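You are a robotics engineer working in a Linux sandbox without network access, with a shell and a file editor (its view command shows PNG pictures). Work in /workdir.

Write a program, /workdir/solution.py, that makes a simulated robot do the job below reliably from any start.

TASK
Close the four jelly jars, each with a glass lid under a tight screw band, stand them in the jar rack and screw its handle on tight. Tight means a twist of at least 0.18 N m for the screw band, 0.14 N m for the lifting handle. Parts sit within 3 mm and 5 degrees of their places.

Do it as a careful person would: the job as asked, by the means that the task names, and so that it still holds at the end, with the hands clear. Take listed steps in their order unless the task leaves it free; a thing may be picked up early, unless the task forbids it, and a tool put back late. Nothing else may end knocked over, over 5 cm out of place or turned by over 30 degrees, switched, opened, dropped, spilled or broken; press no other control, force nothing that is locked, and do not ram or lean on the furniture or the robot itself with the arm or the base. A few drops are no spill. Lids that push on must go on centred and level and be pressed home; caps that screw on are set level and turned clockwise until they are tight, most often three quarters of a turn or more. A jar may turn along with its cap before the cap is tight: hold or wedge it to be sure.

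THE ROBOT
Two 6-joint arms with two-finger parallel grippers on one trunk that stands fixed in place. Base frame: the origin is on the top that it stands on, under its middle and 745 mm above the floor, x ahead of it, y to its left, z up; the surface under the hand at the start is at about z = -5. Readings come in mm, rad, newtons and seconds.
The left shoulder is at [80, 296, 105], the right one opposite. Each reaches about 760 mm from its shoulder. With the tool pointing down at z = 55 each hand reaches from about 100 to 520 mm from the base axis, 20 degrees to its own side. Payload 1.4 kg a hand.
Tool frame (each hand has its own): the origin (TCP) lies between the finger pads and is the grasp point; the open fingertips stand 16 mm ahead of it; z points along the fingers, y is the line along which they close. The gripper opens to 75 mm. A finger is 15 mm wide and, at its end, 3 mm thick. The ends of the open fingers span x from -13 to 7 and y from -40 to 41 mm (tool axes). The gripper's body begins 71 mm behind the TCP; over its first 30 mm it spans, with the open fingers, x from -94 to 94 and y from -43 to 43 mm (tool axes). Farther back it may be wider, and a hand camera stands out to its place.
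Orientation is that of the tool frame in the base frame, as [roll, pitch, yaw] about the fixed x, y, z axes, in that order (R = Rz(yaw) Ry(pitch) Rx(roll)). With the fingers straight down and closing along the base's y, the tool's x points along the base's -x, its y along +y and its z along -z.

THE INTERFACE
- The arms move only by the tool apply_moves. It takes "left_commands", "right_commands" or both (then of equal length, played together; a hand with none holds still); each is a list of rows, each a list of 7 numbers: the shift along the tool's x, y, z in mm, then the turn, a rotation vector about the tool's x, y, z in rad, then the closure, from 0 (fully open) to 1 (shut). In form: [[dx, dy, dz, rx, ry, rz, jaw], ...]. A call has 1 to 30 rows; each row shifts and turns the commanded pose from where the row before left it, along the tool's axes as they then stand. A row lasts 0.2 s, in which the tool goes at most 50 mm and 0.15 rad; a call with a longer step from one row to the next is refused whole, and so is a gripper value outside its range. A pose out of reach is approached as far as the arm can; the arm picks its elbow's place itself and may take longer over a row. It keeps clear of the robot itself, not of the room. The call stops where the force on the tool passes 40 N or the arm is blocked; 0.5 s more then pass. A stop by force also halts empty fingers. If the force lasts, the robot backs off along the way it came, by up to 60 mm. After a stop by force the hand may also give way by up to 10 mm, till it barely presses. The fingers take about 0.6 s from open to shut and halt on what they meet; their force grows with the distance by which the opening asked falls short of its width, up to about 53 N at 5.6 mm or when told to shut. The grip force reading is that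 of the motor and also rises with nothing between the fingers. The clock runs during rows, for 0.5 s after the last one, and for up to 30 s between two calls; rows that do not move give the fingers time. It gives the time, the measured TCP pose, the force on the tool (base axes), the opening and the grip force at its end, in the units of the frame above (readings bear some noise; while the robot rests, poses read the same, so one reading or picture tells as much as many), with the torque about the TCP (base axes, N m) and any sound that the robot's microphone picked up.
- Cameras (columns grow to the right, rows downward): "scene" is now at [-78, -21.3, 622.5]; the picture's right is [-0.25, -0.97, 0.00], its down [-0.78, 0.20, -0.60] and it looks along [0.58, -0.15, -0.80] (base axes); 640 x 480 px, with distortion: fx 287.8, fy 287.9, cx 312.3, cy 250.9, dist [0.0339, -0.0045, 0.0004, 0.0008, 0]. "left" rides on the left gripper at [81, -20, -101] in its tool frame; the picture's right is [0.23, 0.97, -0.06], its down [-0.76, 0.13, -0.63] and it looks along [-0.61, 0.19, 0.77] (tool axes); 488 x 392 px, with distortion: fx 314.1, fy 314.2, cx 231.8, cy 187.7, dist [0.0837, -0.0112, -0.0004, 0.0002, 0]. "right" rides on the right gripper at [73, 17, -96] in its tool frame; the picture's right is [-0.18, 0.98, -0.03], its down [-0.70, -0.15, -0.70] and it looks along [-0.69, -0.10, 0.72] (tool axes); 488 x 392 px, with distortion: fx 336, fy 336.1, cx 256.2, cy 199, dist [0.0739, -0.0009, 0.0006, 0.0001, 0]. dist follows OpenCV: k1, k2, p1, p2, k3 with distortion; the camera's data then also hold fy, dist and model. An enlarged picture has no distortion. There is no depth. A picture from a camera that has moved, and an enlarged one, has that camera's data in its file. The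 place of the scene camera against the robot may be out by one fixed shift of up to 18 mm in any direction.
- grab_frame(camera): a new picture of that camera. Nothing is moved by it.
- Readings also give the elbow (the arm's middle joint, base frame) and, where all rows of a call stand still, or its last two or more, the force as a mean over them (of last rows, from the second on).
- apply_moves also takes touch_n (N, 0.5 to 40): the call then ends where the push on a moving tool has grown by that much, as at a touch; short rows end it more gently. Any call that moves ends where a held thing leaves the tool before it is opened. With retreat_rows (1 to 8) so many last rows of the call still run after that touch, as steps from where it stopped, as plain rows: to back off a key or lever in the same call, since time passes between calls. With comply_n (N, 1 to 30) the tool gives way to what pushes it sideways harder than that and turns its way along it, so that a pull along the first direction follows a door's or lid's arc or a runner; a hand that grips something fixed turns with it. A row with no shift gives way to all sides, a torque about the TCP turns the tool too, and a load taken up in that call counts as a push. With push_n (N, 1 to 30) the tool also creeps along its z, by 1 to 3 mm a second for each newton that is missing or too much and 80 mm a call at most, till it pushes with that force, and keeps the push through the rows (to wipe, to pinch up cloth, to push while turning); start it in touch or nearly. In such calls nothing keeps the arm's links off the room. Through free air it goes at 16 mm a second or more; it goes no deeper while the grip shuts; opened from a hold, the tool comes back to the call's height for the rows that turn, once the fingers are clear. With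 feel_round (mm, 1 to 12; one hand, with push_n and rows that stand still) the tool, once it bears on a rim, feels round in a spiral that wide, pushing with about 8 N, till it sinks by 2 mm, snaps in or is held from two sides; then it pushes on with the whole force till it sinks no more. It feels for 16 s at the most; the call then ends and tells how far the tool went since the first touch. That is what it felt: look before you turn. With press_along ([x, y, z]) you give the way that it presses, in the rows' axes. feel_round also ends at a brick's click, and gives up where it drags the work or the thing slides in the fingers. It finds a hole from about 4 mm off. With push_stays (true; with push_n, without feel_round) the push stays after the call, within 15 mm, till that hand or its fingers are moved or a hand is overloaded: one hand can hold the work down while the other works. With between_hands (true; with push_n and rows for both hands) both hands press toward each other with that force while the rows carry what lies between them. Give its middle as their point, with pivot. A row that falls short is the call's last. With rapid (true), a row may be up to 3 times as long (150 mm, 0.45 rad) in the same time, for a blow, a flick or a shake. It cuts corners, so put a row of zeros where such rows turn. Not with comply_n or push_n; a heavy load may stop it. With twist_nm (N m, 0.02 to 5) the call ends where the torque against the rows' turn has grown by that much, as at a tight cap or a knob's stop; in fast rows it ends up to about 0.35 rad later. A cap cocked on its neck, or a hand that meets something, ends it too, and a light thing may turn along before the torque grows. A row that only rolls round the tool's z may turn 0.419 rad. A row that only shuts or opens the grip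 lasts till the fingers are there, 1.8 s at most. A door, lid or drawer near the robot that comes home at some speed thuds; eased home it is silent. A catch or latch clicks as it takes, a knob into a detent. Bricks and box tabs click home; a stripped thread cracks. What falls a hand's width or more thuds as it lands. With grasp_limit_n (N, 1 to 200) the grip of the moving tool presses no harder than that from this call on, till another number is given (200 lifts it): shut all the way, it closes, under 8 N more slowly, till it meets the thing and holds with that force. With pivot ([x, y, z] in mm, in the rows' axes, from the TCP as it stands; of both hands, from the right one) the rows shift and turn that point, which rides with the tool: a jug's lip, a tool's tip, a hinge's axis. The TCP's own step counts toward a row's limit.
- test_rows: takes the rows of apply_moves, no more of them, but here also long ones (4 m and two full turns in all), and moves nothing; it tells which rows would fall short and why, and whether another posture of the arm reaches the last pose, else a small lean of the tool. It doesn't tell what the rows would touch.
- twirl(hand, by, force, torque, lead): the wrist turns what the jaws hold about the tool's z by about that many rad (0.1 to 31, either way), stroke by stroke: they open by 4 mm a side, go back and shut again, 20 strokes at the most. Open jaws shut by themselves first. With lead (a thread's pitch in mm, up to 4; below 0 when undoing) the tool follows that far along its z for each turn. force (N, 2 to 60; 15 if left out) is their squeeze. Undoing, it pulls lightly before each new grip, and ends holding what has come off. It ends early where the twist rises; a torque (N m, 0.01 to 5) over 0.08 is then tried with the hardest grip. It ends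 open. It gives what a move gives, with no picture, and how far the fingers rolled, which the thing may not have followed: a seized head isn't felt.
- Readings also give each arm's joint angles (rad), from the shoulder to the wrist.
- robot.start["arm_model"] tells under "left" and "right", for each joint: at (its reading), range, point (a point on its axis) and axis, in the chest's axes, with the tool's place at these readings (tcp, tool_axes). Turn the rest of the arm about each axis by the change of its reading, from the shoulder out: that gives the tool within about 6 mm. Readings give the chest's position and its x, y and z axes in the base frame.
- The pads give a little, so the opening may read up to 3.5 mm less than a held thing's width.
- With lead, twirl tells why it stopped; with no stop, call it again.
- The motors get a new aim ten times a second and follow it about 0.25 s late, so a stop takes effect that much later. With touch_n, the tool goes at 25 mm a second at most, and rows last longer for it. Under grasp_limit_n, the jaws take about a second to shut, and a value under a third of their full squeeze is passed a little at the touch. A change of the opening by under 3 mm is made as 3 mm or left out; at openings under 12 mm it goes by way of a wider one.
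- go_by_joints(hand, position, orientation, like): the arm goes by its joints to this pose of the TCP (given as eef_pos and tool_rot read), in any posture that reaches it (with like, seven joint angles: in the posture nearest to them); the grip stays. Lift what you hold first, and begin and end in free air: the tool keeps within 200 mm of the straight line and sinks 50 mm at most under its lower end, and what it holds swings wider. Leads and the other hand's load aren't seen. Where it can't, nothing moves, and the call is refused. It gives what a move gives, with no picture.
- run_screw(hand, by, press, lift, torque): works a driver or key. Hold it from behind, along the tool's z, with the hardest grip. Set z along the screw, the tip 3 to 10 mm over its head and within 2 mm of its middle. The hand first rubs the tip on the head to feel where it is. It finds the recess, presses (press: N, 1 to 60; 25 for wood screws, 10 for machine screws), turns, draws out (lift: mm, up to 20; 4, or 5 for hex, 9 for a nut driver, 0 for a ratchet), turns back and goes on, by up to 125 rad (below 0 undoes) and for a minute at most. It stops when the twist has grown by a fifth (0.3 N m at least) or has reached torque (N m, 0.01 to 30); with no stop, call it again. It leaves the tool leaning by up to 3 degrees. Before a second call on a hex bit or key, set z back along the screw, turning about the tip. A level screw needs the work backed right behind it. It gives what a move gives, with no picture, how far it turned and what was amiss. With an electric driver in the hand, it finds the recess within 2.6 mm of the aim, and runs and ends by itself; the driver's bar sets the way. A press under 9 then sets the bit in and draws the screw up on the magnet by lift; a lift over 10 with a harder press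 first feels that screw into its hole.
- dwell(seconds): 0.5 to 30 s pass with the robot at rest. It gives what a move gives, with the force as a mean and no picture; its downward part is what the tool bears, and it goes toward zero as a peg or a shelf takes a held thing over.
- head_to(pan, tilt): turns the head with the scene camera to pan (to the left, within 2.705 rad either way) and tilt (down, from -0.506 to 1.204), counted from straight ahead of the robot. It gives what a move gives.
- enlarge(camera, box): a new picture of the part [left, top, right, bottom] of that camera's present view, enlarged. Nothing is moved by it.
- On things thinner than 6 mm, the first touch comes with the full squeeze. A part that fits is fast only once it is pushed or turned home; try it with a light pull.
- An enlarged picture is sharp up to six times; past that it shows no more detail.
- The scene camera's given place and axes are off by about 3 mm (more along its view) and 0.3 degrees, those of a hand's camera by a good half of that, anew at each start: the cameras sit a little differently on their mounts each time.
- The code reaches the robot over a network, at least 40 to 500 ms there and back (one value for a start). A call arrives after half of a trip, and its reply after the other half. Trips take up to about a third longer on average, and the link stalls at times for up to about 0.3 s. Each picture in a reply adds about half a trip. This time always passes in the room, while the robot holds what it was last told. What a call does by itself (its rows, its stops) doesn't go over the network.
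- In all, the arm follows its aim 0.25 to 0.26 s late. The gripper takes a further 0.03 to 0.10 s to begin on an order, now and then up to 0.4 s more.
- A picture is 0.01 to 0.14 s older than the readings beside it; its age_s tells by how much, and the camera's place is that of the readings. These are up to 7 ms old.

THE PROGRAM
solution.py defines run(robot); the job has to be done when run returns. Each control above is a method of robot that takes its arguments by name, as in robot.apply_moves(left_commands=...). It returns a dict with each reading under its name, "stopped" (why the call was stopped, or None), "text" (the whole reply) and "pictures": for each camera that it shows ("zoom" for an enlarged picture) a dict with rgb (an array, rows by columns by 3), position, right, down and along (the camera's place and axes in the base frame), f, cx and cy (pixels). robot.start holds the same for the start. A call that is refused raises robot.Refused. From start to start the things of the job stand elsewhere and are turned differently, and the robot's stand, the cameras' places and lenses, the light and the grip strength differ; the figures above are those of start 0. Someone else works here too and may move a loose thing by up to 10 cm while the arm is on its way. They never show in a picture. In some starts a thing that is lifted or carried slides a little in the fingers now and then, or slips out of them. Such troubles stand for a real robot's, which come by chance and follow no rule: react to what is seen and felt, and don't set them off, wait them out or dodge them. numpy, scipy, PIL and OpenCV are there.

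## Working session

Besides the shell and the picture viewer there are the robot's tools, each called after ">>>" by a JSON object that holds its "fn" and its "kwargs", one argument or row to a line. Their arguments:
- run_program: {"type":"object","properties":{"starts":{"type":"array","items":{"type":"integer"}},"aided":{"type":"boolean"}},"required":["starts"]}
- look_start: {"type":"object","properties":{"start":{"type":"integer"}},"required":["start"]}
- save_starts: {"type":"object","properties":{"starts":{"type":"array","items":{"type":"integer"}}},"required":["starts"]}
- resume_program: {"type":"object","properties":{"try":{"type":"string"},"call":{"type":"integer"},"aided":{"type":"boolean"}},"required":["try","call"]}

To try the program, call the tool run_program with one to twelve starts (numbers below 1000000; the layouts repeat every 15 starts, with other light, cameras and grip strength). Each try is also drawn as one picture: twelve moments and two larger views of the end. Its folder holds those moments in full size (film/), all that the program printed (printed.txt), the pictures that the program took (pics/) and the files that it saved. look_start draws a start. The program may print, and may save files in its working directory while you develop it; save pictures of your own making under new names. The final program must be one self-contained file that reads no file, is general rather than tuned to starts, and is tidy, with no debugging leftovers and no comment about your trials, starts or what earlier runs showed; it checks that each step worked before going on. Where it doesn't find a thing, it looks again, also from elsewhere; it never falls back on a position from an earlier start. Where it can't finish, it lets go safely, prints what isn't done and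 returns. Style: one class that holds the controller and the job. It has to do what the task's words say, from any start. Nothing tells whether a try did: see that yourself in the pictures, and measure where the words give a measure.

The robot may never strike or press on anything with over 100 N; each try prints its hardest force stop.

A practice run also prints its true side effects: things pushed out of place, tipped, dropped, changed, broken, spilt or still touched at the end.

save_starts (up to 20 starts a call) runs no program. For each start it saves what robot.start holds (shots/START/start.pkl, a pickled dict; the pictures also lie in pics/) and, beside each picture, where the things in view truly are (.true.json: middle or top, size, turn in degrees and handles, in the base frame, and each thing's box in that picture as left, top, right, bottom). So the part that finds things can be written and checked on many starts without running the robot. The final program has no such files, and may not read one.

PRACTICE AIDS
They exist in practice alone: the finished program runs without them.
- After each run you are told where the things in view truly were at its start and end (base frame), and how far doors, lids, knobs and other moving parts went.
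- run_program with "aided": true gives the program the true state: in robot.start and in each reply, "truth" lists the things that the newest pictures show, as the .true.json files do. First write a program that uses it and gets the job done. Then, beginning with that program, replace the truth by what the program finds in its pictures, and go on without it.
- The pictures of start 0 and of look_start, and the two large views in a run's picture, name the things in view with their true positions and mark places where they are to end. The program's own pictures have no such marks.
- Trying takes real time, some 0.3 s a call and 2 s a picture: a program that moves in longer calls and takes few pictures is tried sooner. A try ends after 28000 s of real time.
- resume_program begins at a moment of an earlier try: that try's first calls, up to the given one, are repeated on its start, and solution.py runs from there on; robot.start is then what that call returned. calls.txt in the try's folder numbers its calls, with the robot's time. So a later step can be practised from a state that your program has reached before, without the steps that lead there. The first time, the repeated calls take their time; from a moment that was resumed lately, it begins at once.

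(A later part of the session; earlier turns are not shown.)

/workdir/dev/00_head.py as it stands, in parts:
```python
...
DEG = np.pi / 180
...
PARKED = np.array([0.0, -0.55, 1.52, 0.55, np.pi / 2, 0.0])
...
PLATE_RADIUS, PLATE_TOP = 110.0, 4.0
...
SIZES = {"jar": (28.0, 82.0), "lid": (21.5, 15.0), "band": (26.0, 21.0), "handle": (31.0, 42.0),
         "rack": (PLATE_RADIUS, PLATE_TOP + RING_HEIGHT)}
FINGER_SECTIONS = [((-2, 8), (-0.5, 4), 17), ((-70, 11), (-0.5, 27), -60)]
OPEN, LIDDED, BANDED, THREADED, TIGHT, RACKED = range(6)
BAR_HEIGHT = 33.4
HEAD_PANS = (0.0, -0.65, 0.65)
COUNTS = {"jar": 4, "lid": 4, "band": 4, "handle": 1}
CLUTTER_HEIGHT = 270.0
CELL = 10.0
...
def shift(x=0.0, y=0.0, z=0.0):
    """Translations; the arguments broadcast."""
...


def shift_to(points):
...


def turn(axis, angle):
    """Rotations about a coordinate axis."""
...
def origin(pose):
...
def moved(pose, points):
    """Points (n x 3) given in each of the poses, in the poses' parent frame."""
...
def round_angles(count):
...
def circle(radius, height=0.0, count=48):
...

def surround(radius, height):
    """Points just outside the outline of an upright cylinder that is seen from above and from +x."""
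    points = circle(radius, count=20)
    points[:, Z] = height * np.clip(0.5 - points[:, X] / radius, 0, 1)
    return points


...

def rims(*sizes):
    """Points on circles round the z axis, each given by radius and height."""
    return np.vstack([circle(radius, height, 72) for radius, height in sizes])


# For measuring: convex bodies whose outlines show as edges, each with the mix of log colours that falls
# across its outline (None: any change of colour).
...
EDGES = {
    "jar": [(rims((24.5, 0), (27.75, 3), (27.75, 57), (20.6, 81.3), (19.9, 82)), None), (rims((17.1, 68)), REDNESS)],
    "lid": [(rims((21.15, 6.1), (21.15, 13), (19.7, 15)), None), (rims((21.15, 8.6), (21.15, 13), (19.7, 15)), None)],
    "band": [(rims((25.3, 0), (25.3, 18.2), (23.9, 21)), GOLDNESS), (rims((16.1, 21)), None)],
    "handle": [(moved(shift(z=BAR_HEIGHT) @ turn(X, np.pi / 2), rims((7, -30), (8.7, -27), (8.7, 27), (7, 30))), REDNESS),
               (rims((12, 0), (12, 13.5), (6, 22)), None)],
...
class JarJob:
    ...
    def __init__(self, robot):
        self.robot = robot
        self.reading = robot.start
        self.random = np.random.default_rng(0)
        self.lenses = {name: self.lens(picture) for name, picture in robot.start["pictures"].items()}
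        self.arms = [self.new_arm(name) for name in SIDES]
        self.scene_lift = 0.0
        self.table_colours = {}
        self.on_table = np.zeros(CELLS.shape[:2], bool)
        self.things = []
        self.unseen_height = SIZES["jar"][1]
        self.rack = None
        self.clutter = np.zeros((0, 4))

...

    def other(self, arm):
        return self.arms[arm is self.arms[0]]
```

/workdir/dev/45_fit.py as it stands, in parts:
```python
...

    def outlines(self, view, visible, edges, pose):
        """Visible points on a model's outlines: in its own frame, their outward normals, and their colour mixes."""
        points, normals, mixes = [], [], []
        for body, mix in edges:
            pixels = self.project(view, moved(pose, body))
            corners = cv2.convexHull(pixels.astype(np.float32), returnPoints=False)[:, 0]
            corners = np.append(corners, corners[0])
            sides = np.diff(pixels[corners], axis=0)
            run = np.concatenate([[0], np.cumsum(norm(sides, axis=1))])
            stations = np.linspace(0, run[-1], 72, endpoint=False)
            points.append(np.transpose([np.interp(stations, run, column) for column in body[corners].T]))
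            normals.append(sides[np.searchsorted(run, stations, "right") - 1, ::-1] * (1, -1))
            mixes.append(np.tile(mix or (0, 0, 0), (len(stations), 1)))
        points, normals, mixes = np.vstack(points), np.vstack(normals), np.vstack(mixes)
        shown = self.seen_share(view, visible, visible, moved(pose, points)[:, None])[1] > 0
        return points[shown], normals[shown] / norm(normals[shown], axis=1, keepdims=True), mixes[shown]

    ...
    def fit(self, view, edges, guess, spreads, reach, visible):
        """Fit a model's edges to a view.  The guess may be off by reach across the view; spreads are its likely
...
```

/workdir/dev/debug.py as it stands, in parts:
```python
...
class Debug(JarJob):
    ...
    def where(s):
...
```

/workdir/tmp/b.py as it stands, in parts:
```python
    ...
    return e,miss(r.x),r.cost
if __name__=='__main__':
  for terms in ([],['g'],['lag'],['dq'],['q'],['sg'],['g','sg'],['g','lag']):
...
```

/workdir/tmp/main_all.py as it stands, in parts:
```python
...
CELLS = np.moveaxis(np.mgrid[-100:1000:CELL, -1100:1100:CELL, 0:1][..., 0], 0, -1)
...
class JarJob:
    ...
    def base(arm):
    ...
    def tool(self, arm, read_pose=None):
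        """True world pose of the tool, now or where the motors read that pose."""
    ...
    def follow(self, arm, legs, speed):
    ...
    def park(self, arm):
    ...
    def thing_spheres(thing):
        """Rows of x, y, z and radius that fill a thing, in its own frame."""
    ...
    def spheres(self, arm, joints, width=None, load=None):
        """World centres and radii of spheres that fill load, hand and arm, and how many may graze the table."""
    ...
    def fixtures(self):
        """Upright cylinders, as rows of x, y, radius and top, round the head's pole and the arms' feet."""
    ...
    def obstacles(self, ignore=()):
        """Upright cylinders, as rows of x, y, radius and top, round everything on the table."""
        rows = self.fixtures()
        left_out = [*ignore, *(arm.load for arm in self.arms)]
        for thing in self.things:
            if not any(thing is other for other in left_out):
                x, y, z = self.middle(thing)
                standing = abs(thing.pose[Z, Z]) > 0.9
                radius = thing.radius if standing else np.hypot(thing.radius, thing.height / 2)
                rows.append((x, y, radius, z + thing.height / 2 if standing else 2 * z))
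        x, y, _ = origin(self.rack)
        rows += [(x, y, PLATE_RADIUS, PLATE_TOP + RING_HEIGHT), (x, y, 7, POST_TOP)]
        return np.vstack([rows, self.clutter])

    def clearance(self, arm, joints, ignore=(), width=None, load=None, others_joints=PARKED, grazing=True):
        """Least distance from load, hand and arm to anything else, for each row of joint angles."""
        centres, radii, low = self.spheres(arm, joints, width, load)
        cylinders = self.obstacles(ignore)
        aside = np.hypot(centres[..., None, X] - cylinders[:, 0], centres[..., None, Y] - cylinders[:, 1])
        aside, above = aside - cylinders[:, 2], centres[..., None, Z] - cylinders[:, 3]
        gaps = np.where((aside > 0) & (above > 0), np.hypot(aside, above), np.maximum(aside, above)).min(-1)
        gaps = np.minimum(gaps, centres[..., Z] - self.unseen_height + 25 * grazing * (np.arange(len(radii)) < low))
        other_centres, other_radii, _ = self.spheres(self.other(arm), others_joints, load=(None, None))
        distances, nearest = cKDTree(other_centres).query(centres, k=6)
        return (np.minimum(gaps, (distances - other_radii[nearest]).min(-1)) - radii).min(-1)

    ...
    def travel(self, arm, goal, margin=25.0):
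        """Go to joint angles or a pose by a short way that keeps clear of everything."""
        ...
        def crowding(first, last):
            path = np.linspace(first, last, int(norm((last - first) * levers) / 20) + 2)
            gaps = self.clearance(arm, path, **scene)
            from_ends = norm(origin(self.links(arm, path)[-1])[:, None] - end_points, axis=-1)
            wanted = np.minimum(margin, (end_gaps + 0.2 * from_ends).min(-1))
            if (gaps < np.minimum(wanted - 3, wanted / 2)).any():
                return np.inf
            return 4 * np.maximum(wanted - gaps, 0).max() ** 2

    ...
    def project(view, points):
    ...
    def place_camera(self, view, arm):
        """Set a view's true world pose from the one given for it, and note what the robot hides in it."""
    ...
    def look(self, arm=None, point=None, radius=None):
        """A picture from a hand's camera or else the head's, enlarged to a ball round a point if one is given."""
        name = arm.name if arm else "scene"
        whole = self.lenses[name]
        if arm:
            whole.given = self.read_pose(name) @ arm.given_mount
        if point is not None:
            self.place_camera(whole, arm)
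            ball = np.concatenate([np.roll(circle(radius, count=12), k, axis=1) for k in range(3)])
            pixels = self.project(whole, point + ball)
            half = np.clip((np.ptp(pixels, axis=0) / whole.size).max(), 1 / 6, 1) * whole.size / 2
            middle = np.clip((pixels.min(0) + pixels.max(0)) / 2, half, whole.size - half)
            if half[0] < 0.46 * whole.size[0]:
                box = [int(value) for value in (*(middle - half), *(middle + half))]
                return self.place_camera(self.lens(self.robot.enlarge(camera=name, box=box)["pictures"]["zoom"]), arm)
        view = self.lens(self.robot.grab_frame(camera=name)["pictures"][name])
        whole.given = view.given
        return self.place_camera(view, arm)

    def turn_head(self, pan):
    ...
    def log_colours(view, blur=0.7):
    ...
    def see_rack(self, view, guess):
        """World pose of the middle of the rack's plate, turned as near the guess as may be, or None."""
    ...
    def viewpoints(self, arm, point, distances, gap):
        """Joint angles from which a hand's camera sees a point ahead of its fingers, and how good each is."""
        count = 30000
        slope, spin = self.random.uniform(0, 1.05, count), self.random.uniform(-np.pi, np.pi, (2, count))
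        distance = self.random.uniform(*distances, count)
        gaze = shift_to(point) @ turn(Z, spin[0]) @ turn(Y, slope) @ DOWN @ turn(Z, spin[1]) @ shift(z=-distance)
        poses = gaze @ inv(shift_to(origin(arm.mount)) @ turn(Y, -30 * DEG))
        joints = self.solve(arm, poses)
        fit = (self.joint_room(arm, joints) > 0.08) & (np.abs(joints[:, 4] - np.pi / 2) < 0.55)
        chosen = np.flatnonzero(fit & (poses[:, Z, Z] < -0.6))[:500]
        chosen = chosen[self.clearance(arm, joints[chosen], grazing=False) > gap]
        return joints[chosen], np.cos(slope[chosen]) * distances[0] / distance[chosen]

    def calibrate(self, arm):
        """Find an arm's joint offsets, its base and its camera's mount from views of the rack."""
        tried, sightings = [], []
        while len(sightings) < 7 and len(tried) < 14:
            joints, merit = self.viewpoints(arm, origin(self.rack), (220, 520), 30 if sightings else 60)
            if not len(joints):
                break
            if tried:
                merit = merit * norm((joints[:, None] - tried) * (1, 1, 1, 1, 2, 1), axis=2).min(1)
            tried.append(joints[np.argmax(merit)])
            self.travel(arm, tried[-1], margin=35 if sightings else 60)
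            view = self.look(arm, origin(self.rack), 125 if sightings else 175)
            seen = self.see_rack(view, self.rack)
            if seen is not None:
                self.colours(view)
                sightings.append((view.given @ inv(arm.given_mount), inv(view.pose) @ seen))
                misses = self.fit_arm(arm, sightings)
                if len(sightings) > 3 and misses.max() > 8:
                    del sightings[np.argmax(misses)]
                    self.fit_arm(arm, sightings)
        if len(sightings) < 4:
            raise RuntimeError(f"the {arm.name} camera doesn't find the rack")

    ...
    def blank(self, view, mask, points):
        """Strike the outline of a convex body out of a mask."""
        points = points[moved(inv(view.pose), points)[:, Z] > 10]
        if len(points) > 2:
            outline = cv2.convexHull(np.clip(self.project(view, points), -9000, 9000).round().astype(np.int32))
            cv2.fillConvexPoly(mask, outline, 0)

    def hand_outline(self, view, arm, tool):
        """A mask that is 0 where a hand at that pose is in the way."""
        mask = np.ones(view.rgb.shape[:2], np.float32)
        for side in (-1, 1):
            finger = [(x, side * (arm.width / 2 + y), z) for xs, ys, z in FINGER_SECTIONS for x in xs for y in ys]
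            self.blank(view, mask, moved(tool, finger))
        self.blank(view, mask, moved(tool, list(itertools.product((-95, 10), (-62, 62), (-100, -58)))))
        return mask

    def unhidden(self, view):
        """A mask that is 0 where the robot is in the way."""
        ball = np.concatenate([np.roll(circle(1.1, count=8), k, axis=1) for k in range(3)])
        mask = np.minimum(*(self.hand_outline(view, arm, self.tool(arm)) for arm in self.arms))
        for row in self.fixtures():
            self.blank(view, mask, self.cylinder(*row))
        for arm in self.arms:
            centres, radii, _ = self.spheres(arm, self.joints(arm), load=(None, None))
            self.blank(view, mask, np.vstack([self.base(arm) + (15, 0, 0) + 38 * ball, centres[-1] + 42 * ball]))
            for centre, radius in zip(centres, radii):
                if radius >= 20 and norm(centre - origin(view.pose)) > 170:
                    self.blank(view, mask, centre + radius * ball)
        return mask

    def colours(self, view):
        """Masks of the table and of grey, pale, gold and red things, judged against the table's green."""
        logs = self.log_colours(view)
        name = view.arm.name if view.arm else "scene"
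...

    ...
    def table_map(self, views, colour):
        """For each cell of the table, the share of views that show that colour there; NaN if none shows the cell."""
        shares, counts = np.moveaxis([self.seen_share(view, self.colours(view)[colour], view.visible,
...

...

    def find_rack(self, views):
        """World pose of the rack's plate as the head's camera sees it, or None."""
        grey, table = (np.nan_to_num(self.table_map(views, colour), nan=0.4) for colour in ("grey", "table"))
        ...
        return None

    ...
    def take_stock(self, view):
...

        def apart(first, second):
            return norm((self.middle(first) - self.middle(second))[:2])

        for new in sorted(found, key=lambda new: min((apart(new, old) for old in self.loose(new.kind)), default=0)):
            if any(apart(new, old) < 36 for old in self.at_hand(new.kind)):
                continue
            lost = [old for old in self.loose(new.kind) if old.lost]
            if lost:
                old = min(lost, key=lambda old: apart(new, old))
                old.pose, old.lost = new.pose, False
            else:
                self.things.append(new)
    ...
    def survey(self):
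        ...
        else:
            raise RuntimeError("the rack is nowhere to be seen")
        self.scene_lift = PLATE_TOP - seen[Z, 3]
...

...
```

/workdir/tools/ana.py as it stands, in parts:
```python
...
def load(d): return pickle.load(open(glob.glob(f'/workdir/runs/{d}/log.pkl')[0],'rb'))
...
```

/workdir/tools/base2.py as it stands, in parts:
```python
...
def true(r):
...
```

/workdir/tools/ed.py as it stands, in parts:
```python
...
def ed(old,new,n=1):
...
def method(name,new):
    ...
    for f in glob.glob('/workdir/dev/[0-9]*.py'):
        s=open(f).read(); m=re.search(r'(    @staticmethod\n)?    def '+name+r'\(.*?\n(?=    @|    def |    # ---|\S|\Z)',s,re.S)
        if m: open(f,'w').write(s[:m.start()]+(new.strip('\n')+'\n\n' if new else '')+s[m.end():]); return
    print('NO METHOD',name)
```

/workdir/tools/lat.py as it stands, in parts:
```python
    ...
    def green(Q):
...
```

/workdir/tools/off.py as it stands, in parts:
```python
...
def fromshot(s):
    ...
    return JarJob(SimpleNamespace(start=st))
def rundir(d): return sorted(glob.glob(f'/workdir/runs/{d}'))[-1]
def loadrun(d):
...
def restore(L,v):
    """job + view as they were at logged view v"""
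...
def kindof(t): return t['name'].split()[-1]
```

View /workdir/tmp/m.png

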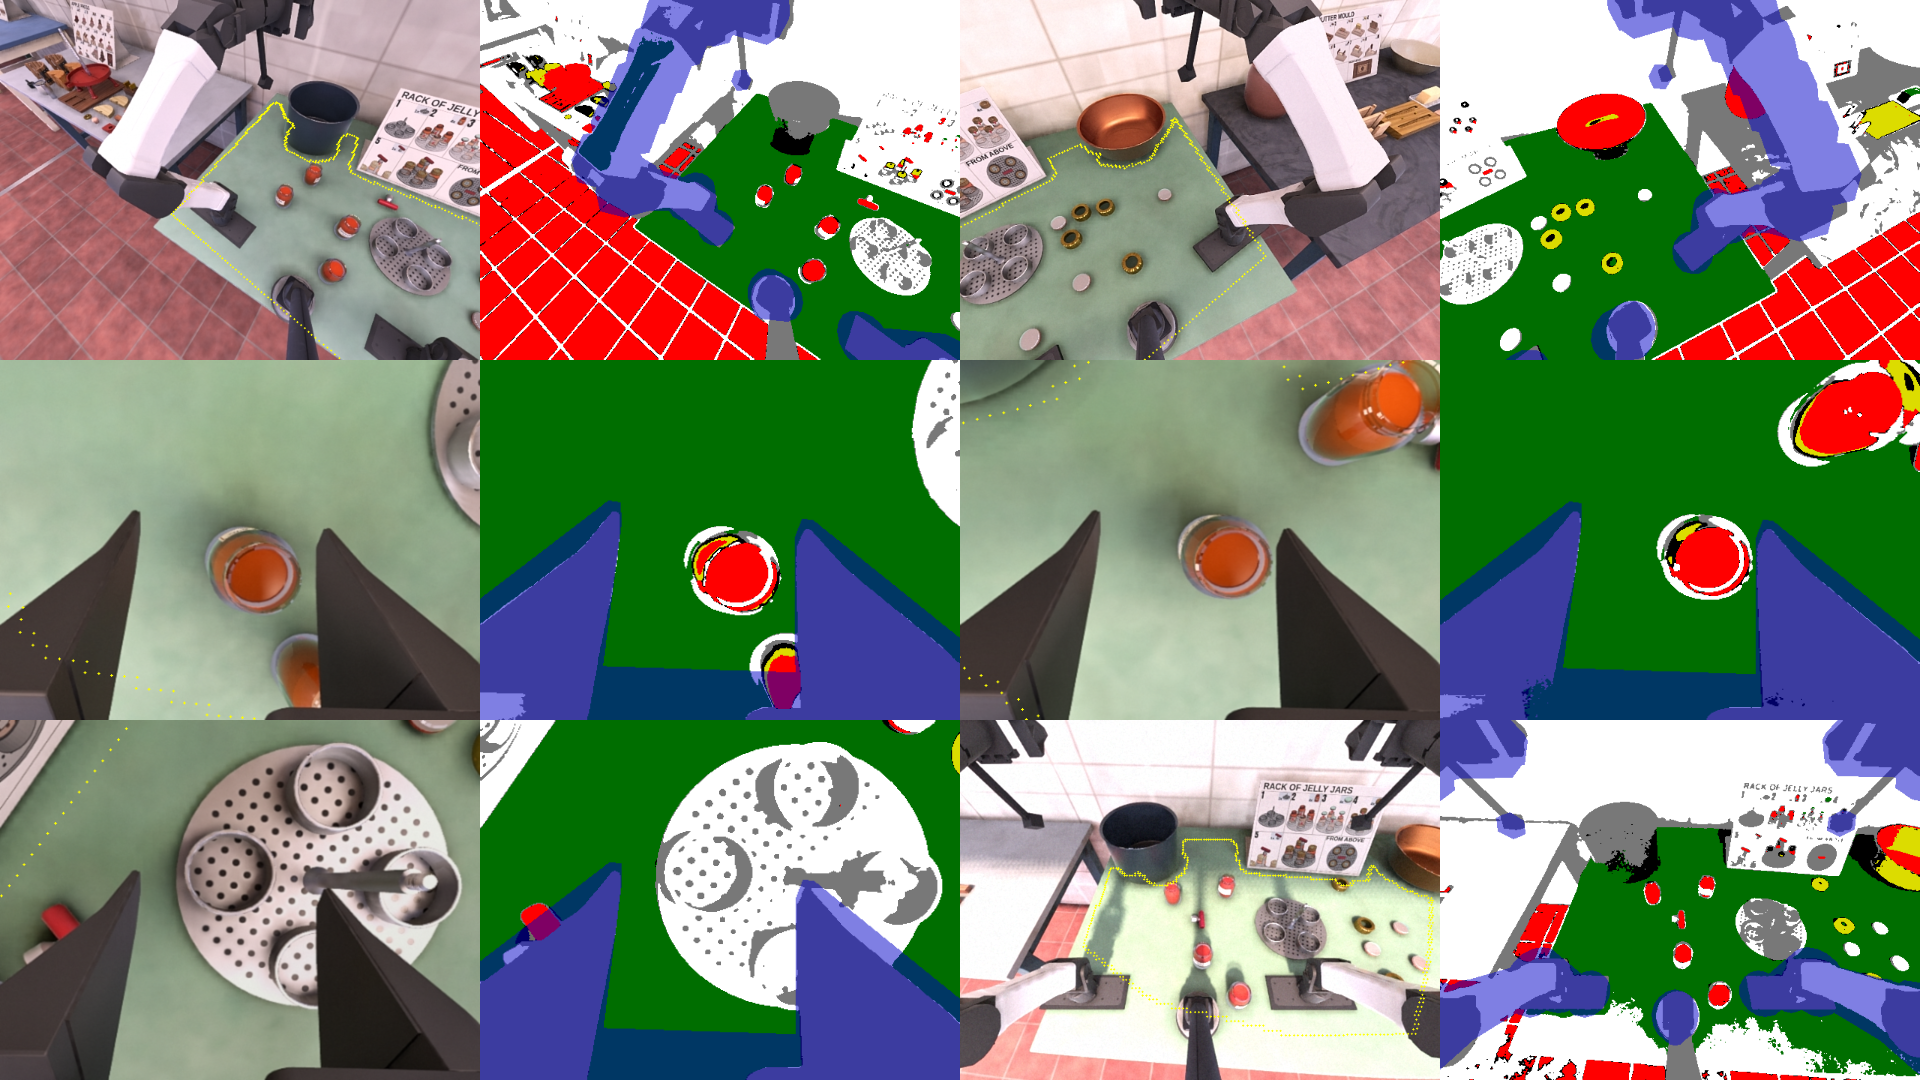

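```bash
cd /workdir && cat > tmp/a.py <<'E'
import sys; sys.path.insert(0,'tools')
from off import *
for s in range(31):
    j=fromshot(s); v=j.place_camera(j.lenses['scene'],None); m=j.colours(v)
    P=CELLS[(CELLS[...,0]>20)&(CELLS[...,0]<130)&(np.abs(CELLS[...,1])<170)&(np.abs(CELLS[...,1])>60)]
    u=j.project(v,P).round().astype(int); u=u[(u[:,1]<480)]
    print(s,np.median(v.rgb[u[:,1],u[:,0]],0).astype(int),m['table'][u[:,1],u[:,0]].mean().round(2),end=' | ')
L=loadrun('015_start43'); j,w=restore(L,L['views'][0]); j.colours(w); print(np.exp(j.table_colours['scene'])-8)
for x in (-80,-40,0,40,80,160,300,500): 
    u=j.project(w,np.array([[x,120.,0]]))[0].astype(int); print(x,w.rgb[u[1]-2:u[1]+3,u[0]-2:u[0]+3].mean((0,1)).round())
for p in ((179,-521,14),(249,-646,14),(560,-415,20),(600,-330,100)):
    u=j.project(w,np.array([p],float))[0].astype(int); print(p,w.rgb[u[1]-2:u[1]+3,u[0]-2:u[0]+3].mean((0,1)).round())
E
python tmp/a.py
```

```text
0 [138 155 130] 1.0 | 1 [135 172 143] 1.0 | 2 [146 148 121] 0.98 | 3 [119 146 125] 1.0 | 4 [170 194 181] 1.0 | 5 [153 172 133] 0.98 | 6 [117 160 124] 0.89 | 7 [159 177 148] 0.96 | 8 [138 164 148] 0.91 | 9 [176 198 147] 1.0 | 10 [113 134 127] 0.87 | 11 [165 190 172] 0.82 | 12 [120 140 130] 1.0 | 13 [165 181 158] 0.86 | 14 [158 177 146] 1.0 | 15 [139 163 133] 1.0 | 16 [140 164 147] 1.0 | 17 [172 207 169] 0.94 | 18 [122 151 128] 1.0 | 19 [144 171 143] 1.0 | 20 [148 167 136] 0.96 | 21 [100 137 129] 0.88 | 22 [215 232 201] 0.88 | 23 [160 184 141] 0.91 | 24 [113 133 117] 1.0 | 25 [100 112  92] 0.87 | 26 [108 128 111] 0.8 | 27 [106 140 132] 1.0 | 28 [116 137 109] 0.84 | 29 [148 175 144] 1.0 | 30 [149 168 138] 0.97 | [220.82 237.34 198.42]
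-80 [253. 254. 254.]
-40 [254. 254. 246.]
0 [254. 253. 239.]
40 [254. 254. 236.]
80 [253. 254. 232.]
160 [245. 255. 220.]
300 [248. 254. 223.]
500 [63. 71. 69.]
(179, -521, 14) [254. 233. 228.]
(249, -646, 14) [244. 205. 199.]
(560, -415, 20) [114.  89.  79.]
(600, -330, 100) [193. 176. 188.]
```

```bash
cd /workdir && python - <<'E'
import json,glob,collections
c=collections.Counter()
for f in glob.glob('shots/*/pics/*scene.true.json'):
    d=json.load(open(f)); d=d if isinstance(d,list) else d.get('things')
    for t in d: c[t['name'].split()[-1],t['tilt'],tuple(t['size'])]+=1
print(c)
E
cat > dev/40_find.py <<'E'
    # ---------------------------------------------------------------- finding things

    @staticmethod
    def middle(thing):
        return origin(thing.pose @ shift(z=thing.height / 2))

    @staticmethod
    def upright(thing):
        return thing.pose[Z, Z] > 0.9

    def known(self, kind=None):
        """The things, of one kind or all, that are neither lost nor in a hand."""
        return [thing for thing in self.things if kind in (None, thing.kind) and not thing.lost
                and not any(thing is arm.load for arm in self.arms)]

    def missing(self):
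        return [thing for thing in self.things if thing.lost]

    def blank(self, view, mask, points, margin=0.0):
        """Strike the outline of a convex body out of a mask."""
        depths = moved(inv(view.pose), points)[:, Z]
        if (depths > 10).sum() > 2:
            pixels = np.clip(self.project(view, points[depths > 10]), -9000, 9000)
            outline = cv2.convexHull(pixels.round().astype(np.int32))
            cv2.fillConvexPoly(mask, outline, 0)
            cv2.polylines(mask, [outline], True, 0, 1 + int(2 * margin * view.focal[0] / max(depths.mean(), 80)))

    def hand_outline(self, view, arm, tool):
        """A mask that is 0 where a hand at that pose is in the way."""
        mask = np.ones(view.rgb.shape[:2], np.float32)
        for side in (-1, 1):
            finger = [(x, side * (arm.width / 2 + y), z) for xs, ys, z in FINGER_SECTIONS for x in xs for y in ys]
            self.blank(view, mask, moved(tool, finger))
        self.blank(view, mask, moved(tool, list(itertools.product((-95, 10), (-62, 62), (-100, -58)))))
        return mask

    def unhidden(self, view):
        """A mask that is 0 where the robot is in the way."""
        mask = np.minimum(*(self.hand_outline(view, arm, self.tool(arm)) for arm in self.arms))
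        for x, y, radius, top in self.fixtures():
            self.blank(view, mask, rims((radius, 0), (radius, top)) + (x, y, 0))
        for arm in self.arms:
            centres, radii, _ = self.spheres(arm, self.joints(arm), load=(None, None))
            self.blank(view, mask, np.vstack([self.base(arm) + (15, 0, 0) + 42 * BALL, centres[-1] + 46 * BALL]))
            for centre, radius in zip(centres, radii):
                if radius >= 20 and norm(centre - origin(view.pose)) > 170:
                    self.blank(view, mask, centre + 1.15 * radius * BALL)
        return mask

    def colours(self, view):
        """Masks of the table and of grey, pale, gold and red things, judged against the table's green."""
        logs = self.log_colours(view)
        name = view.arm.name if view.arm else "scene"
        if name not in self.table_colours:
            greenness = logs[..., 1] - np.maximum(logs[..., 0], logs @ np.float32([0.5, 0, 0.5]))
            self.table_colours[name] = np.median(logs[greenness > np.percentile(greenness, 80)], axis=0)
        logs = logs - self.table_colours[name]
        red, blue, light = logs[..., 0] - logs[..., 1], logs[..., 2] - logs[..., 1], logs.mean(2)
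        glare = (view.rgb[..., 1] > 248) & (light < 0.25)
        tinted = (0.6 * red + 0.4 * blue > 0.085) & ~glare
        masks = {"table": ~tinted & (np.abs(red - blue) < 0.3) & (light > -1.2),
                 "grey": tinted & (red < 0.48) & (blue > -0.08),
                 "red": red > np.clip(0.5 - 0.4 * blue, 0.5, 0.72)}
        masks["gold"] = (blue < -0.2) & (red - blue > 0.42) & ~masks["red"]
        masks["pale"] = masks["grey"] & (light > -0.5)
        return {key: mask.astype(np.float32) for key, mask in masks.items()}

    def seen_share(self, view, mask, visible, pixels):
        """For each set of pixels, the share of its visible ones that lie on the mask, and the share visible."""
        inside = ((pixels >= 0) & (pixels <= view.size - 1)).all(-1)
        columns, rows = np.moveaxis(np.clip(pixels.round(), 0, view.size - 1).astype(int), -1, 0)
        weights = visible[rows, columns] * inside
        return (mask[rows, columns] * weights).sum(-1) / np.maximum(weights.sum(-1), 1), weights.mean(-1)

    def table_map(self, views, colour):
        """For each cell of the table, the share of views that show that colour there; NaN if none shows the cell."""
        shares, counts = np.sum([self.seen_share(view, self.colours(view)[colour], view.visible,
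                                                 self.project(view, CELLS[:, :, None])) for view in views], 0)
        return np.where(counts > 0, shares / np.maximum(counts, 1), np.nan)

    @staticmethod
    def disc(radius):
        ticks = np.arange(-int(radius / CELL), int(radius / CELL) + 1) * CELL
        return (np.hypot(*np.meshgrid(ticks, ticks)) <= radius).astype(np.uint8)

    def find_rack(self, views):
        """World pose of the rack's plate as the head's camera sees it, or None."""
        grey, table = (np.nan_to_num(self.table_map(views, colour), nan=0.4) for colour in ("grey", "table"))
        inner, outer = self.disc(100).astype(float), self.disc(140) - np.pad(self.disc(120), int(20 / CELL)) * 1.0
        score = cv2.filter2D(grey, -1, inner / inner.sum()) * cv2.filter2D(table, -1, outer / outer.sum())
        for _ in range(3):
            guess = shift_to(CELLS[np.unravel_index(np.argmax(score), score.shape)] + (0, 0, PLATE_TOP))
            self.turn_head(np.arctan2(guess[Y, 3], guess[X, 3] + 80) / 2)
            seen = self.see_rack(self.look(None, origin(guess), 150), guess)
            if seen is not None:
                return seen
            score[apart(CELLS, origin(guess)) < 100] = 0
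        return None

    def map_table(self, views):
        """Note where the table is seen, and fence off whatever is large and not the table."""
        table = self.table_map(views, "table")
        foreign = (table < 0.4) & (apart(CELLS, origin(self.rack)) > 135)
        large = cv2.morphologyEx(foreign.astype(np.uint8), cv2.MORPH_OPEN, self.disc(65))
        large = cv2.morphologyEx(cv2.dilate(large, self.disc(60)) & foreign, cv2.MORPH_OPEN, self.disc(40))
        large = cv2.dilate(large, self.disc(20)) & foreign
        reach = np.minimum(*(apart(CELLS, self.base(arm)) for arm in self.arms))
        self.searchable = (cv2.erode(large, self.disc(CELL)) == 0) & (CELLS[..., X] > -60) & (reach < 720)
        closed = cv2.morphologyEx((table >= 0.4).astype(np.uint8), cv2.MORPH_CLOSE, self.disc(70))
        self.on_table = cv2.erode(closed & ~large, self.disc(60)) > 0
        large[(CELLS[..., X] < 150) | (reach < 260)] = 0
        edge = large > cv2.erode(large, self.disc(CELL))
        edge[::8, ::8] |= large[::8, ::8] > 0
        posts = CELLS[edge & (reach < 760)]
        posts = posts[np.unique(posts[:, :2] // 40, axis=0, return_index=True)[1], :2]
        self.clutter = np.column_stack([posts, np.tile((30, CLUTTER_HEIGHT), (len(posts), 1))])

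    def likely_poses(self, view, masks, visible, thing):
        """A few poses, the best first, at which a patch of the thing's colour and outline stands out."""
        colour, least = HUES[thing.kind] if thing.stage < BANDED else ("gold", 0.1)
        image = 0.3 * masks[colour] + 0.7 * (1 - masks["table"])
        bodies = [body[::9] for body, _ in self.edges(thing)]
        core = np.vstack([body.mean(0) + share * (body[::step] - body.mean(0))
                          for body in bodies for share, step in ((0.8, 1), (0.4, 3))])
        outward = circle(1, count=16)[:, :2]
        places = CELLS[self.searchable & (apart(CELLS, origin(self.rack)) > PLATE_RADIUS)]
        probes = self.project(view, places[:, None] + (0, 0, thing.height / 2) + BALL * thing.radius * 0.7)
        coloured, seen = self.seen_share(view, masks[colour], visible, probes)
        thirds = [(x * CELL / 3, y * CELL / 3, 0) for x in (-1, 0, 1) for y in (-1, 0, 1)]
        places = (places[coloured * seen > least / 2][:400, None] + thirds).reshape(-1, 3)
        found = []
        for rest in RESTS[thing.kind][:1 if thing.pose is None else None] * (len(places) > 0):
            poses = shift_to(places)[:, None] @ turn(Z, round_angles(1 if abs(rest[Z, Z]) > 0.9 else 20)) @ rest
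            poses = poses.reshape(-1, 4, 4)
            pixels = self.project(view, moved(poses, core))
            within, seen = self.seen_share(view, image, visible, pixels)
            good = (within > 0.55) & (seen > 0.6) & (self.seen_share(view, masks[colour], visible, pixels)[0] > least)
            poses, within, seen = poses[good], within[good], seen[good]
            pixels = self.project(view, moved(poses, np.vstack(bodies)))
            margins = 7 * view.focal[0] / moved(inv(view.pose), origin(poses))[:, Z]
            pixels = np.take_along_axis(pixels, np.argmax(pixels @ outward.T, axis=1)[..., None], axis=1)
            around, seen_around = self.seen_share(view, image, visible, pixels + margins[:, None, None] * outward)
            scores = within - around - 0.3 * (2 - seen - seen_around)
            for _ in range(3):
                if scores.max(initial=0) > 0.5:
                    found.append((scores.max(), poses[np.argmax(scores)]))
                    scores[apart(origin(poses), origin(found[-1][1])) < thing.radius] = 0
        return [pose for _, pose in sorted(found, key=lambda item: -item[0])[:4]]

    def take_stock(self, view):
        """Note which things a fresh view shows to be gone, and find in it those that are lost."""
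        masks, visible = self.colours(view), view.visible.copy()
        self.blank(view, visible, moved(self.rack, rims((PLATE_RADIUS, 0), (PLATE_RADIUS, 12))), 3)
        for thing in self.known():
            points = moved(thing.pose, self.thing_spheres(thing)[:, :3] * (1.15, 1.15, 1))
            bare, seen = self.seen_share(view, masks["table"], view.visible, self.project(view, points))
            thing.lost = bool(seen > 0.6 and bare > 0.5 and thing.stage != RACKED)
        for thing in self.known():
            self.blank(view, visible, moved(thing.pose, self.hull(thing)), 3)
        absent = set()
        for thing in self.missing():
            if (thing.kind, thing.stage) in absent:
                continue
            for guess in self.likely_poses(view, masks, visible, thing):
                pose, score = self.measure(view.arm, thing, guess)
                if score > 0.6:
                    thing.pose, thing.lost = pose, False
                    self.blank(view, visible, moved(pose, self.hull(thing)), 3)
                    break
            else:
                absent.add((thing.kind, thing.stage))

    def search(self):
        """Look for the lost things: with the head, then with the hands wherever the head sees no bare table."""
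        views = []
        for pan in HEAD_PANS:
            if not self.missing():
                return
            for arm in self.arms:
                self.park(arm)
            views.append(self.turn_head(pan))
            self.take_stock(views[-1])
        reaches = np.array([apart(CELLS, self.base(arm)) for arm in self.arms])
        table = self.table_map(views, "table")
        doubt = self.searchable * (CELLS[..., X] > 0) * ~(table > 0.3) * np.where(self.on_table, 1.0, 0.3)
        for _ in range(20):
            for x, y, radius, _ in self.obstacles():
                doubt[apart(CELLS, (x, y)) < radius + CELL] = 0
            room = cv2.filter2D(doubt, -1, self.disc(35) / self.disc(35).sum())
            if not self.missing() or room.max() < 0.1:
                break
            cell = np.unravel_index(np.argmax(room), room.shape)
            doubt[apart(CELLS, CELLS[cell]) < 50] = 0
            arm = self.arms[np.argmin(reaches[:, cell[0], cell[1]])]
            joints, merit = self.viewpoints(arm, CELLS[cell], (250, 480), 25)
            if len(joints):
                self.park(self.other(arm))
                self.travel(arm, joints[np.argmax(merit)])
                view = self.look(arm)
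                self.take_stock(view)
                bare = (self.table_map([view], "table") > 0.3).astype(np.uint8)
                doubt[cv2.erode(bare, self.disc(CELL)) > 0] = 0
        if self.missing():
            raise RuntimeError(f"a {self.missing()[0].kind} is nowhere to be seen")

    def survey(self):
        """Fold the arms out of the way, find the rack, map the table and calibrate the arms against the rack."""
        early_views = [self.turn_head(pan) for pan in HEAD_PANS[1:]]
        for arm in self.arms:
            start = self.joints(arm)
            raised = np.append(start[0], PARKED[1:])
            self.follow(arm, [np.linspace(start, raised, 41), np.linspace(raised, PARKED, 41)], 0.88)
        for aside in (0, 0.25, -0.25):
            views = [self.turn_head(pan + aside) for pan in HEAD_PANS]
            seen = self.find_rack(views)
            if seen is not None:
                break
        else:
            raise RuntimeError("the rack is nowhere to be seen")
        self.scene_lift = PLATE_TOP - seen[Z, 3]
        self.rack = levelled(seen, PLATE_TOP)
        for view in views + early_views:
            view.pose = shift(z=self.scene_lift) @ view.given
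        self.map_table(views + early_views)
        for pan in HEAD_PANS:
            if self.missing():
                self.take_stock(self.turn_head(pan))
        for arm in self.arms:
            self.calibrate(arm)
            self.park(arm)

E
cat > tmp/e.py <<'E'
import sys,re; sys.path.insert(0,'tools')
from ed import *
s=open('dev/00_head.py').read()
a=s.index('def surround('); b=s.index('def rims(')
s=s[:a]+'''def apart(first, second):
    """Distances between points as seen from above."""
    return norm(np.asarray(first)[..., :2] - np.asarray(second)[..., :2], axis=-1)


def levelled(pose, height):
    """The upright pose at that height with the place and heading of a pose."""
    return shift(*origin(pose)[:2], height) @ turn(Z, np.arctan2(-pose[X, Y], pose[Y, Y]))


'''+s[b:]
s=s.replace('''# For measuring: convex''','''BALL = np.concatenate([np.roll(circle(1.0, count=12), k, axis=1) for k in range(3)])

# The ways each kind of thing may rest on the table, the usual one first.
RESTS = {"jar": [shift(), shift(z=28) @ turn(Y, -90 * DEG) @ shift(z=-41)], "lid": [shift()], "band": [shift()],
         "handle": [shift(z=8.7) @ turn(Y, -99 * DEG) @ shift(z=-BAR_HEIGHT), shift()]}

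# The colour by which each kind is first picked out, and the least share of it.
HUES = {"jar": ("red", 0.15), "lid": ("pale", 0.6), "band": ("gold", 0.3), "handle": ("red", 0.35)}

# For measuring: convex''')
open('dev/00_head.py','w').write(s)
ed("""        self.on_table = np.zeros(CELLS.shape[:2], bool)
        self.things = []
        self.unseen_height = SIZES["jar"][1]
""","""        self.on_table = self.searchable = np.zeros(CELLS.shape[:2], bool)
        self.things = [self.new_thing(kind) for kind, count in COUNTS.items() for _ in range(count)]
""")
ed("""    def other(self, arm):""","""    @staticmethod
    def new_thing(kind):
        radius, height = SIZES[kind]
        return SimpleNamespace(kind=kind, radius=radius, height=height, pose=None, lost=True, stage=OPEN, failures=0)

    def other(self, arm):""")
ed("""        left_out = [*ignore, *(arm.load for arm in self.arms)]
        for thing in self.things:
            if not any(thing is other for other in left_out):""","""        for thing in self.known():
            if not any(thing is other for other in ignore):""")
ed("""        gaps = np.minimum(gaps, centres[..., Z] - self.unseen_height + 25""","""        unseen = max((thing.height + 5 for thing in self.missing()), default=0)
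        gaps = np.minimum(gaps, centres[..., Z] - unseen + 25""")
ed("""            wanted = np.minimum(margin, (end_gaps + 0.2 * from_ends).min(-1))""","""            escape = np.minimum(0.4 * from_ends, np.maximum(-end_gaps, 0))
            wanted = np.minimum(margin, (end_gaps + escape + 0.2 * from_ends).min(-1))""")
ed("""            self.place_camera(whole, arm)
            ball = np.concatenate([np.roll(circle(radius, count=12), k, axis=1) for k in range(3)])
            pixels = self.project(whole, point + ball)
""","""            pixels = self.project(self.place_camera(whole, arm), point + radius * BALL)
""")
ed("turn(Y, -30 * DEG))\n","turn(Y, -gaze_angle))\n")
ed("        distance = self.random.uniform(*distances, count)\n","        distance, gaze_angle = self.random.uniform(*distances, count), self.random.uniform(22, 36, count) * DEG\n")
ed("""        chosen = chosen[self.clearance(arm, joints[chosen], grazing=False) > gap]
""","""        gaps = self.clearance(arm, joints[chosen], grazing=False)
        chosen = chosen[gaps > np.clip(gaps.max(initial=0) - 10, 20, gap)]
""")
ed("shown = self.seen_share(view, visible, visible, moved(pose, points)[:, None])[1] > 0","shown = self.seen_share(view, visible, visible, self.project(view, moved(pose, points))[:, None])[1] > 0")
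ed('''    def outlines(self''','''    @staticmethod
    def edges(thing):
        """A thing's model; that of a jar includes what is on it."""
        if thing.kind != "jar" or thing.stage == OPEN:
            return EDGES[thing.kind]
        top = "lid" if thing.stage == LIDDED else "band"
        parts = [(body + (0, 0, thing.height - SIZES[top][1]), mix) for body, mix in EDGES[top]]
        return [(np.vstack([EDGES["jar"][0][0], parts[0][0]]), None), *parts]

    def hull(self, thing):
        return np.vstack([body for body, _ in self.edges(thing)])

    def outlines(self''')
s=open('dev/45_fit.py').read().rstrip('\n')+'''

    def clear_sight(self, view, point, target=None):
        """A mask that is 0 where the robot, its load or a thing hides the surroundings of a point."""
        visible = view.visible.copy()
        placed = [(thing, thing.pose) for thing in self.known()
                  if apart(self.middle(thing), origin(view.pose)) < apart(point, origin(view.pose))]
        placed += [(arm.load, self.tool(arm) @ arm.load_pose) for arm in self.arms if arm.load]
        for thing, pose in placed:
            if thing is not target and pose[Z, 3] + thing.height > point[Z]:
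                for body, _ in self.edges(thing):
                    self.blank(view, visible, moved(pose, body), 1.5)
        return visible

    def measure(self, arm, thing, guess, reach=12):
        """Pose of a thing that rests near the guess, from an enlarged picture, and how well its model fits."""
        middle = origin(guess @ shift(z=thing.height / 2))
        view = self.look(arm, middle, np.hypot(thing.radius, thing.height / 2) + reach)
        stand = levelled(guess @ shift(z=thing.height / 2), middle[Z])
        edges = [(moved(inv(stand) @ guess, body), mix) for body, mix in self.edges(thing)]
        visible = self.clear_sight(view, middle, thing)
        has_heading = thing.kind == "handle" or abs(guess[Z, Z]) < 0.9
        fits = [self.fit(view, edges, stand @ turn(Z, spin * DEG), (8, 8, 3, 0.4, 0.4, 10 * has_heading), reach, visible)
                for spin in ((0, -14, 14) if has_heading else (0,))]
        pose, score = max(fits, key=lambda fit: fit[1])
        return pose @ inv(stand) @ guess, score

'''
open('dev/45_fit.py','w').write(s)
E
python tmp/e.py
cat > tools/stock.py <<'E'
"""replay the survey's pictures through the present detection code (no zoom: truth stands in for the fit)"""
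from off import *
LAY=pickle.load(open('/workdir/tmp/layouts.pkl','rb'))
def replay(d,show=None):
    L=loadrun(d); s=int(d.split('start')[1]); T=[t for t in LAY[s%15] if kindof(t) in COUNTS]
    V=[v for v in L['views'] if 'survey' in v['where'] and 'find_rack' not in v['where']]
    J,_=restore(L,dict(V[-1],state=L['state'])); J.things=[J.new_thing(k) for k,c in COUNTS.items() for _ in range(c)]; J.table_colours={}; W=[]; false=[]; errs=[]
    def measure(arm,t,g):
        m=origin(g@shift(z=t.height/2)); x=min((x for x in T if kindof(x)==t.kind),key=lambda x:apart(m,x['centre'])); e=apart(m,x['centre'])
        if t.kind=='handle' and e<25:
            dy=(np.arctan2(-g[X,Y],g[Y,Y])/DEG-x['yaw']-90+180)%360-180; errs.append(f'yaw{dy:.0f}'); e+=abs(dy)//25*99
        if e>25: false.append(f'{t.kind}{m[:2].round()}')
        return g,float(e<=25)
    J.measure=measure
    for v in V:
        j,w=restore(L,v); w.where=v['where']
        if not w.arm: w.pose=shift(z=J.scene_lift)@w.given
        W.append(w)
    head=[w for w in W if w.where=='survey/turn_head'][-3:]; J.map_table(head); t0=time.time()
    state=lambda:' '.join(f"{kindof(t)}{t['centre'][:2]}" for t in T if not any(apart(J.middle(x),t['centre'])<30 for x in J.known(kindof(t))))
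    for w in head: J.take_stock(w)
    a=state(); n=0
    for w in W:
        if 'calibrate' in w.where: J.colours(w)
        if 'search' in w.where: J.take_stock(w); n+=bool(w.arm)
    print(s,a,'| after',n,'hand views:',state(),'| false',*false,*errs,round(time.time()-t0,1),flush=True)
    return J,W,T
if __name__=='__main__':
    for d in sorted(sum((glob.glob('/workdir/runs/'+p) for p in sys.argv[1:]),[])): replay(d.split('/')[-1])
E
cd tools && time python stock.py '01[45]_*' 2>&1 | tail -20
```

```text
Counter({('jar', 0, (56.0, 56.0, 82.0)): 121, ('band', 0, (52.0, 51.0, 21.0)): 118, ('lid', 0, (43.0, 43.0, 15.0)): 117, ('rack', 0, (220.0, 220.0, 131.0)): 31, ('handle', 99, (60.0, 24.0, 42.0)): 31, ('pan', 0, (308.0, 300.0, 106.0)): 24, ('leaflet', 0, (420.0, 193.0, 265.0)): 20, ('pot', 0, (262.0, 255.0, 182.0)): 19})
34 lid[145.0, -406.0] | after 2 hand views:  | false lid[ 620. -377.] handle[313. 191.] lid[ 620. -377.] yaw131 yaw5 2.6
40  | after 0 hand views:  | false yaw0 2.1
30  | after 0 hand views:  | false yaw-6 1.9
31  | after 0 hand views:  | false yaw-3 1.5
32  | after 0 hand views:  | false handle[395. 536.] yaw-133 yaw11 1.7
33  | after 0 hand views:  | false jar[253.  70.] handle[486.  50.] handle[287.  80.] handle[435.  43.] handle[287.  80.] yaw133 yaw133 yaw7 2.9
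35 band[118.0, -432.0] | after 8 hand views:  | false yaw-9 2.5
36 jar[50.0, 578.0] jar[129.0, 814.0] jar[180.0, 722.0] | after 0 hand views: jar[50.0, 578.0] jar[129.0, 814.0] jar[180.0, 722.0] | false yaw4 1.9
37 jar[552.0, 522.0] | after 2 hand views:  | false jar[240. 410.] jar[ 203. -440.] yaw5 3.0
38  | after 0 hand views:  | false handle[474. 340.] yaw-179 yaw1 2.4
39 lid[203.0, -765.0] band[17.0, -450.0] band[47.0, -584.0] band[281.0, -763.0] | after 9 hand views: lid[203.0, -765.0] band[281.0, -763.0] | false lid[ 473. -457.] lid[523. -73.] lid[523. -73.] lid[523. -70.] lid[523. -70.] lid[ 473. -457.] lid[523. -73.] band[ 270. -740.] lid[523. -70.] lid[357.   7.] lid[463.  40.] lid[443. -10.] lid[370. -27.] lid[140. 283.] lid[230. 470.] lid[  0. 433.] lid[ 473. -463.] yaw6 3.3
41 band[48.0, -647.0] band[86.0, -529.0] | after 10 hand views: band[48.0, -647.0] | false handle[373. 169.] yaw-119 yaw7 3.0
42  | after 6 hand views:  | false yaw3 2.8
43 lid[162.0, -815.0] band[36.0, -587.0] band[80.0, -530.0] | after 9 hand views:  | false lid[ 523. -220.] lid[403. 367.] lid[ 523. -220.] lid[393. 363.] lid[ 523. -217.] lid[407. 797.] lid[ 520. -223.] lid[407. 803.] lid[ 523. -220.] yaw-2 2.3
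real	0m39.582s
user	0m35.134s
sys	0m4.582s
```

```bash
cd /workdir && cat > tmp/e.py <<'E'
import sys,re; sys.path.insert(0,'tools')
from ed import *
ed("""        core = np.vstack([body.mean(0) + share * (body[::step] - body.mean(0))
                          for body in bodies for share, step in ((0.8, 1), (0.4, 3))])
""","""        cores = [body.mean(0) + np.resize([0.85, 0.3, 0.65], (len(body), 1)) * (body - body.mean(0)) for body in bodies]
""")
ed("""            pixels = self.project(view, moved(poses, core))
""","""            pixels = self.project(view, moved(poses, np.vstack(cores)))
""")
ed("""            good = (within > 0.55) & (seen > 0.6) & (self.seen_share(view, masks[colour], visible, pixels)[0] > least)
""","""            coloured, _ = self.seen_share(view, masks[colour], visible, pixels[:, :len(cores[0])])
            good = (within > 0.55) & (seen > 0.6) & (coloured > least)
""")
ed('"handle": ("red", 0.35)','"handle": ("red", 0.7)')
ed("coloured * seen > least / 2]","coloured * seen > min(least / 2, 0.2)]")
E
python tmp/e.py; cd tools && time python stock.py '01[45]_*' 2>&1 | tail -20 | cut -c1-250
```

```text
34 lid[145.0, -406.0] | after 2 hand views:  | false lid[563.   7.] lid[ 620. -377.] lid[560.   7.] lid[563.   7.] lid[ 620. -377.] lid[563.   7.] lid[563.   7.] yaw5 2.5
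40  | after 0 hand views:  | false yaw0 1.7
30  | after 0 hand views:  | false lid[ 120. -483.] yaw-6 1.5
31  | after 0 hand views:  | false yaw-3 1.4
32  | after 0 hand views:  | false yaw11 1.5
33  | after 0 hand views:  | false jar[247.  73.] jar[277.  77.] handle[485.  54.] handle[438.  46.] yaw7 2.2
35 band[118.0, -432.0] | after 8 hand views: band[118.0, -432.0] | false band[ 623. -540.] band[ 610. -547.] yaw9 2.1
36 jar[50.0, 578.0] jar[129.0, 814.0] jar[180.0, 722.0] | after 0 hand views: jar[50.0, 578.0] jar[129.0, 814.0] jar[180.0, 722.0] | false jar[217. 500.] handle[240. 534.] yaw-176 yaw4 1.5
37 jar[552.0, 522.0] | after 2 hand views:  | false jar[240. 413.] jar[ 203. -440.] yaw-13 2.3
38  | after 0 hand views:  | false handle[474. 340.] yaw-179 yaw1 1.7
39 lid[203.0, -765.0] band[17.0, -450.0] band[47.0, -584.0] band[281.0, -763.0] | after 9 hand views: lid[203.0, -765.0] band[281.0, -763.0] | false lid[523. -70.] lid[ 473. -457.] lid[523. -73.] lid[ 463. -447.] lid[523. -70.] lid[563. 433.] lid[720
41 band[48.0, -647.0] band[86.0, -529.0] | after 10 hand views: band[48.0, -647.0] | false yaw7 2.4
42  | after 6 hand views:  | false yaw3 2.0
43 lid[162.0, -815.0] band[36.0, -587.0] band[80.0, -530.0] | after 9 hand views:  | false lid[413. 823.] lid[383. 803.] lid[403. 363.] lid[ 523. -220.] lid[393. 363.] lid[343. 367.] lid[433. 697.] lid[400. 787.] lid[ 523. -220.] lid[383. 363.] lid[4
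real	0m34.226s
user	0m31.256s
sys	0m3.019s
```

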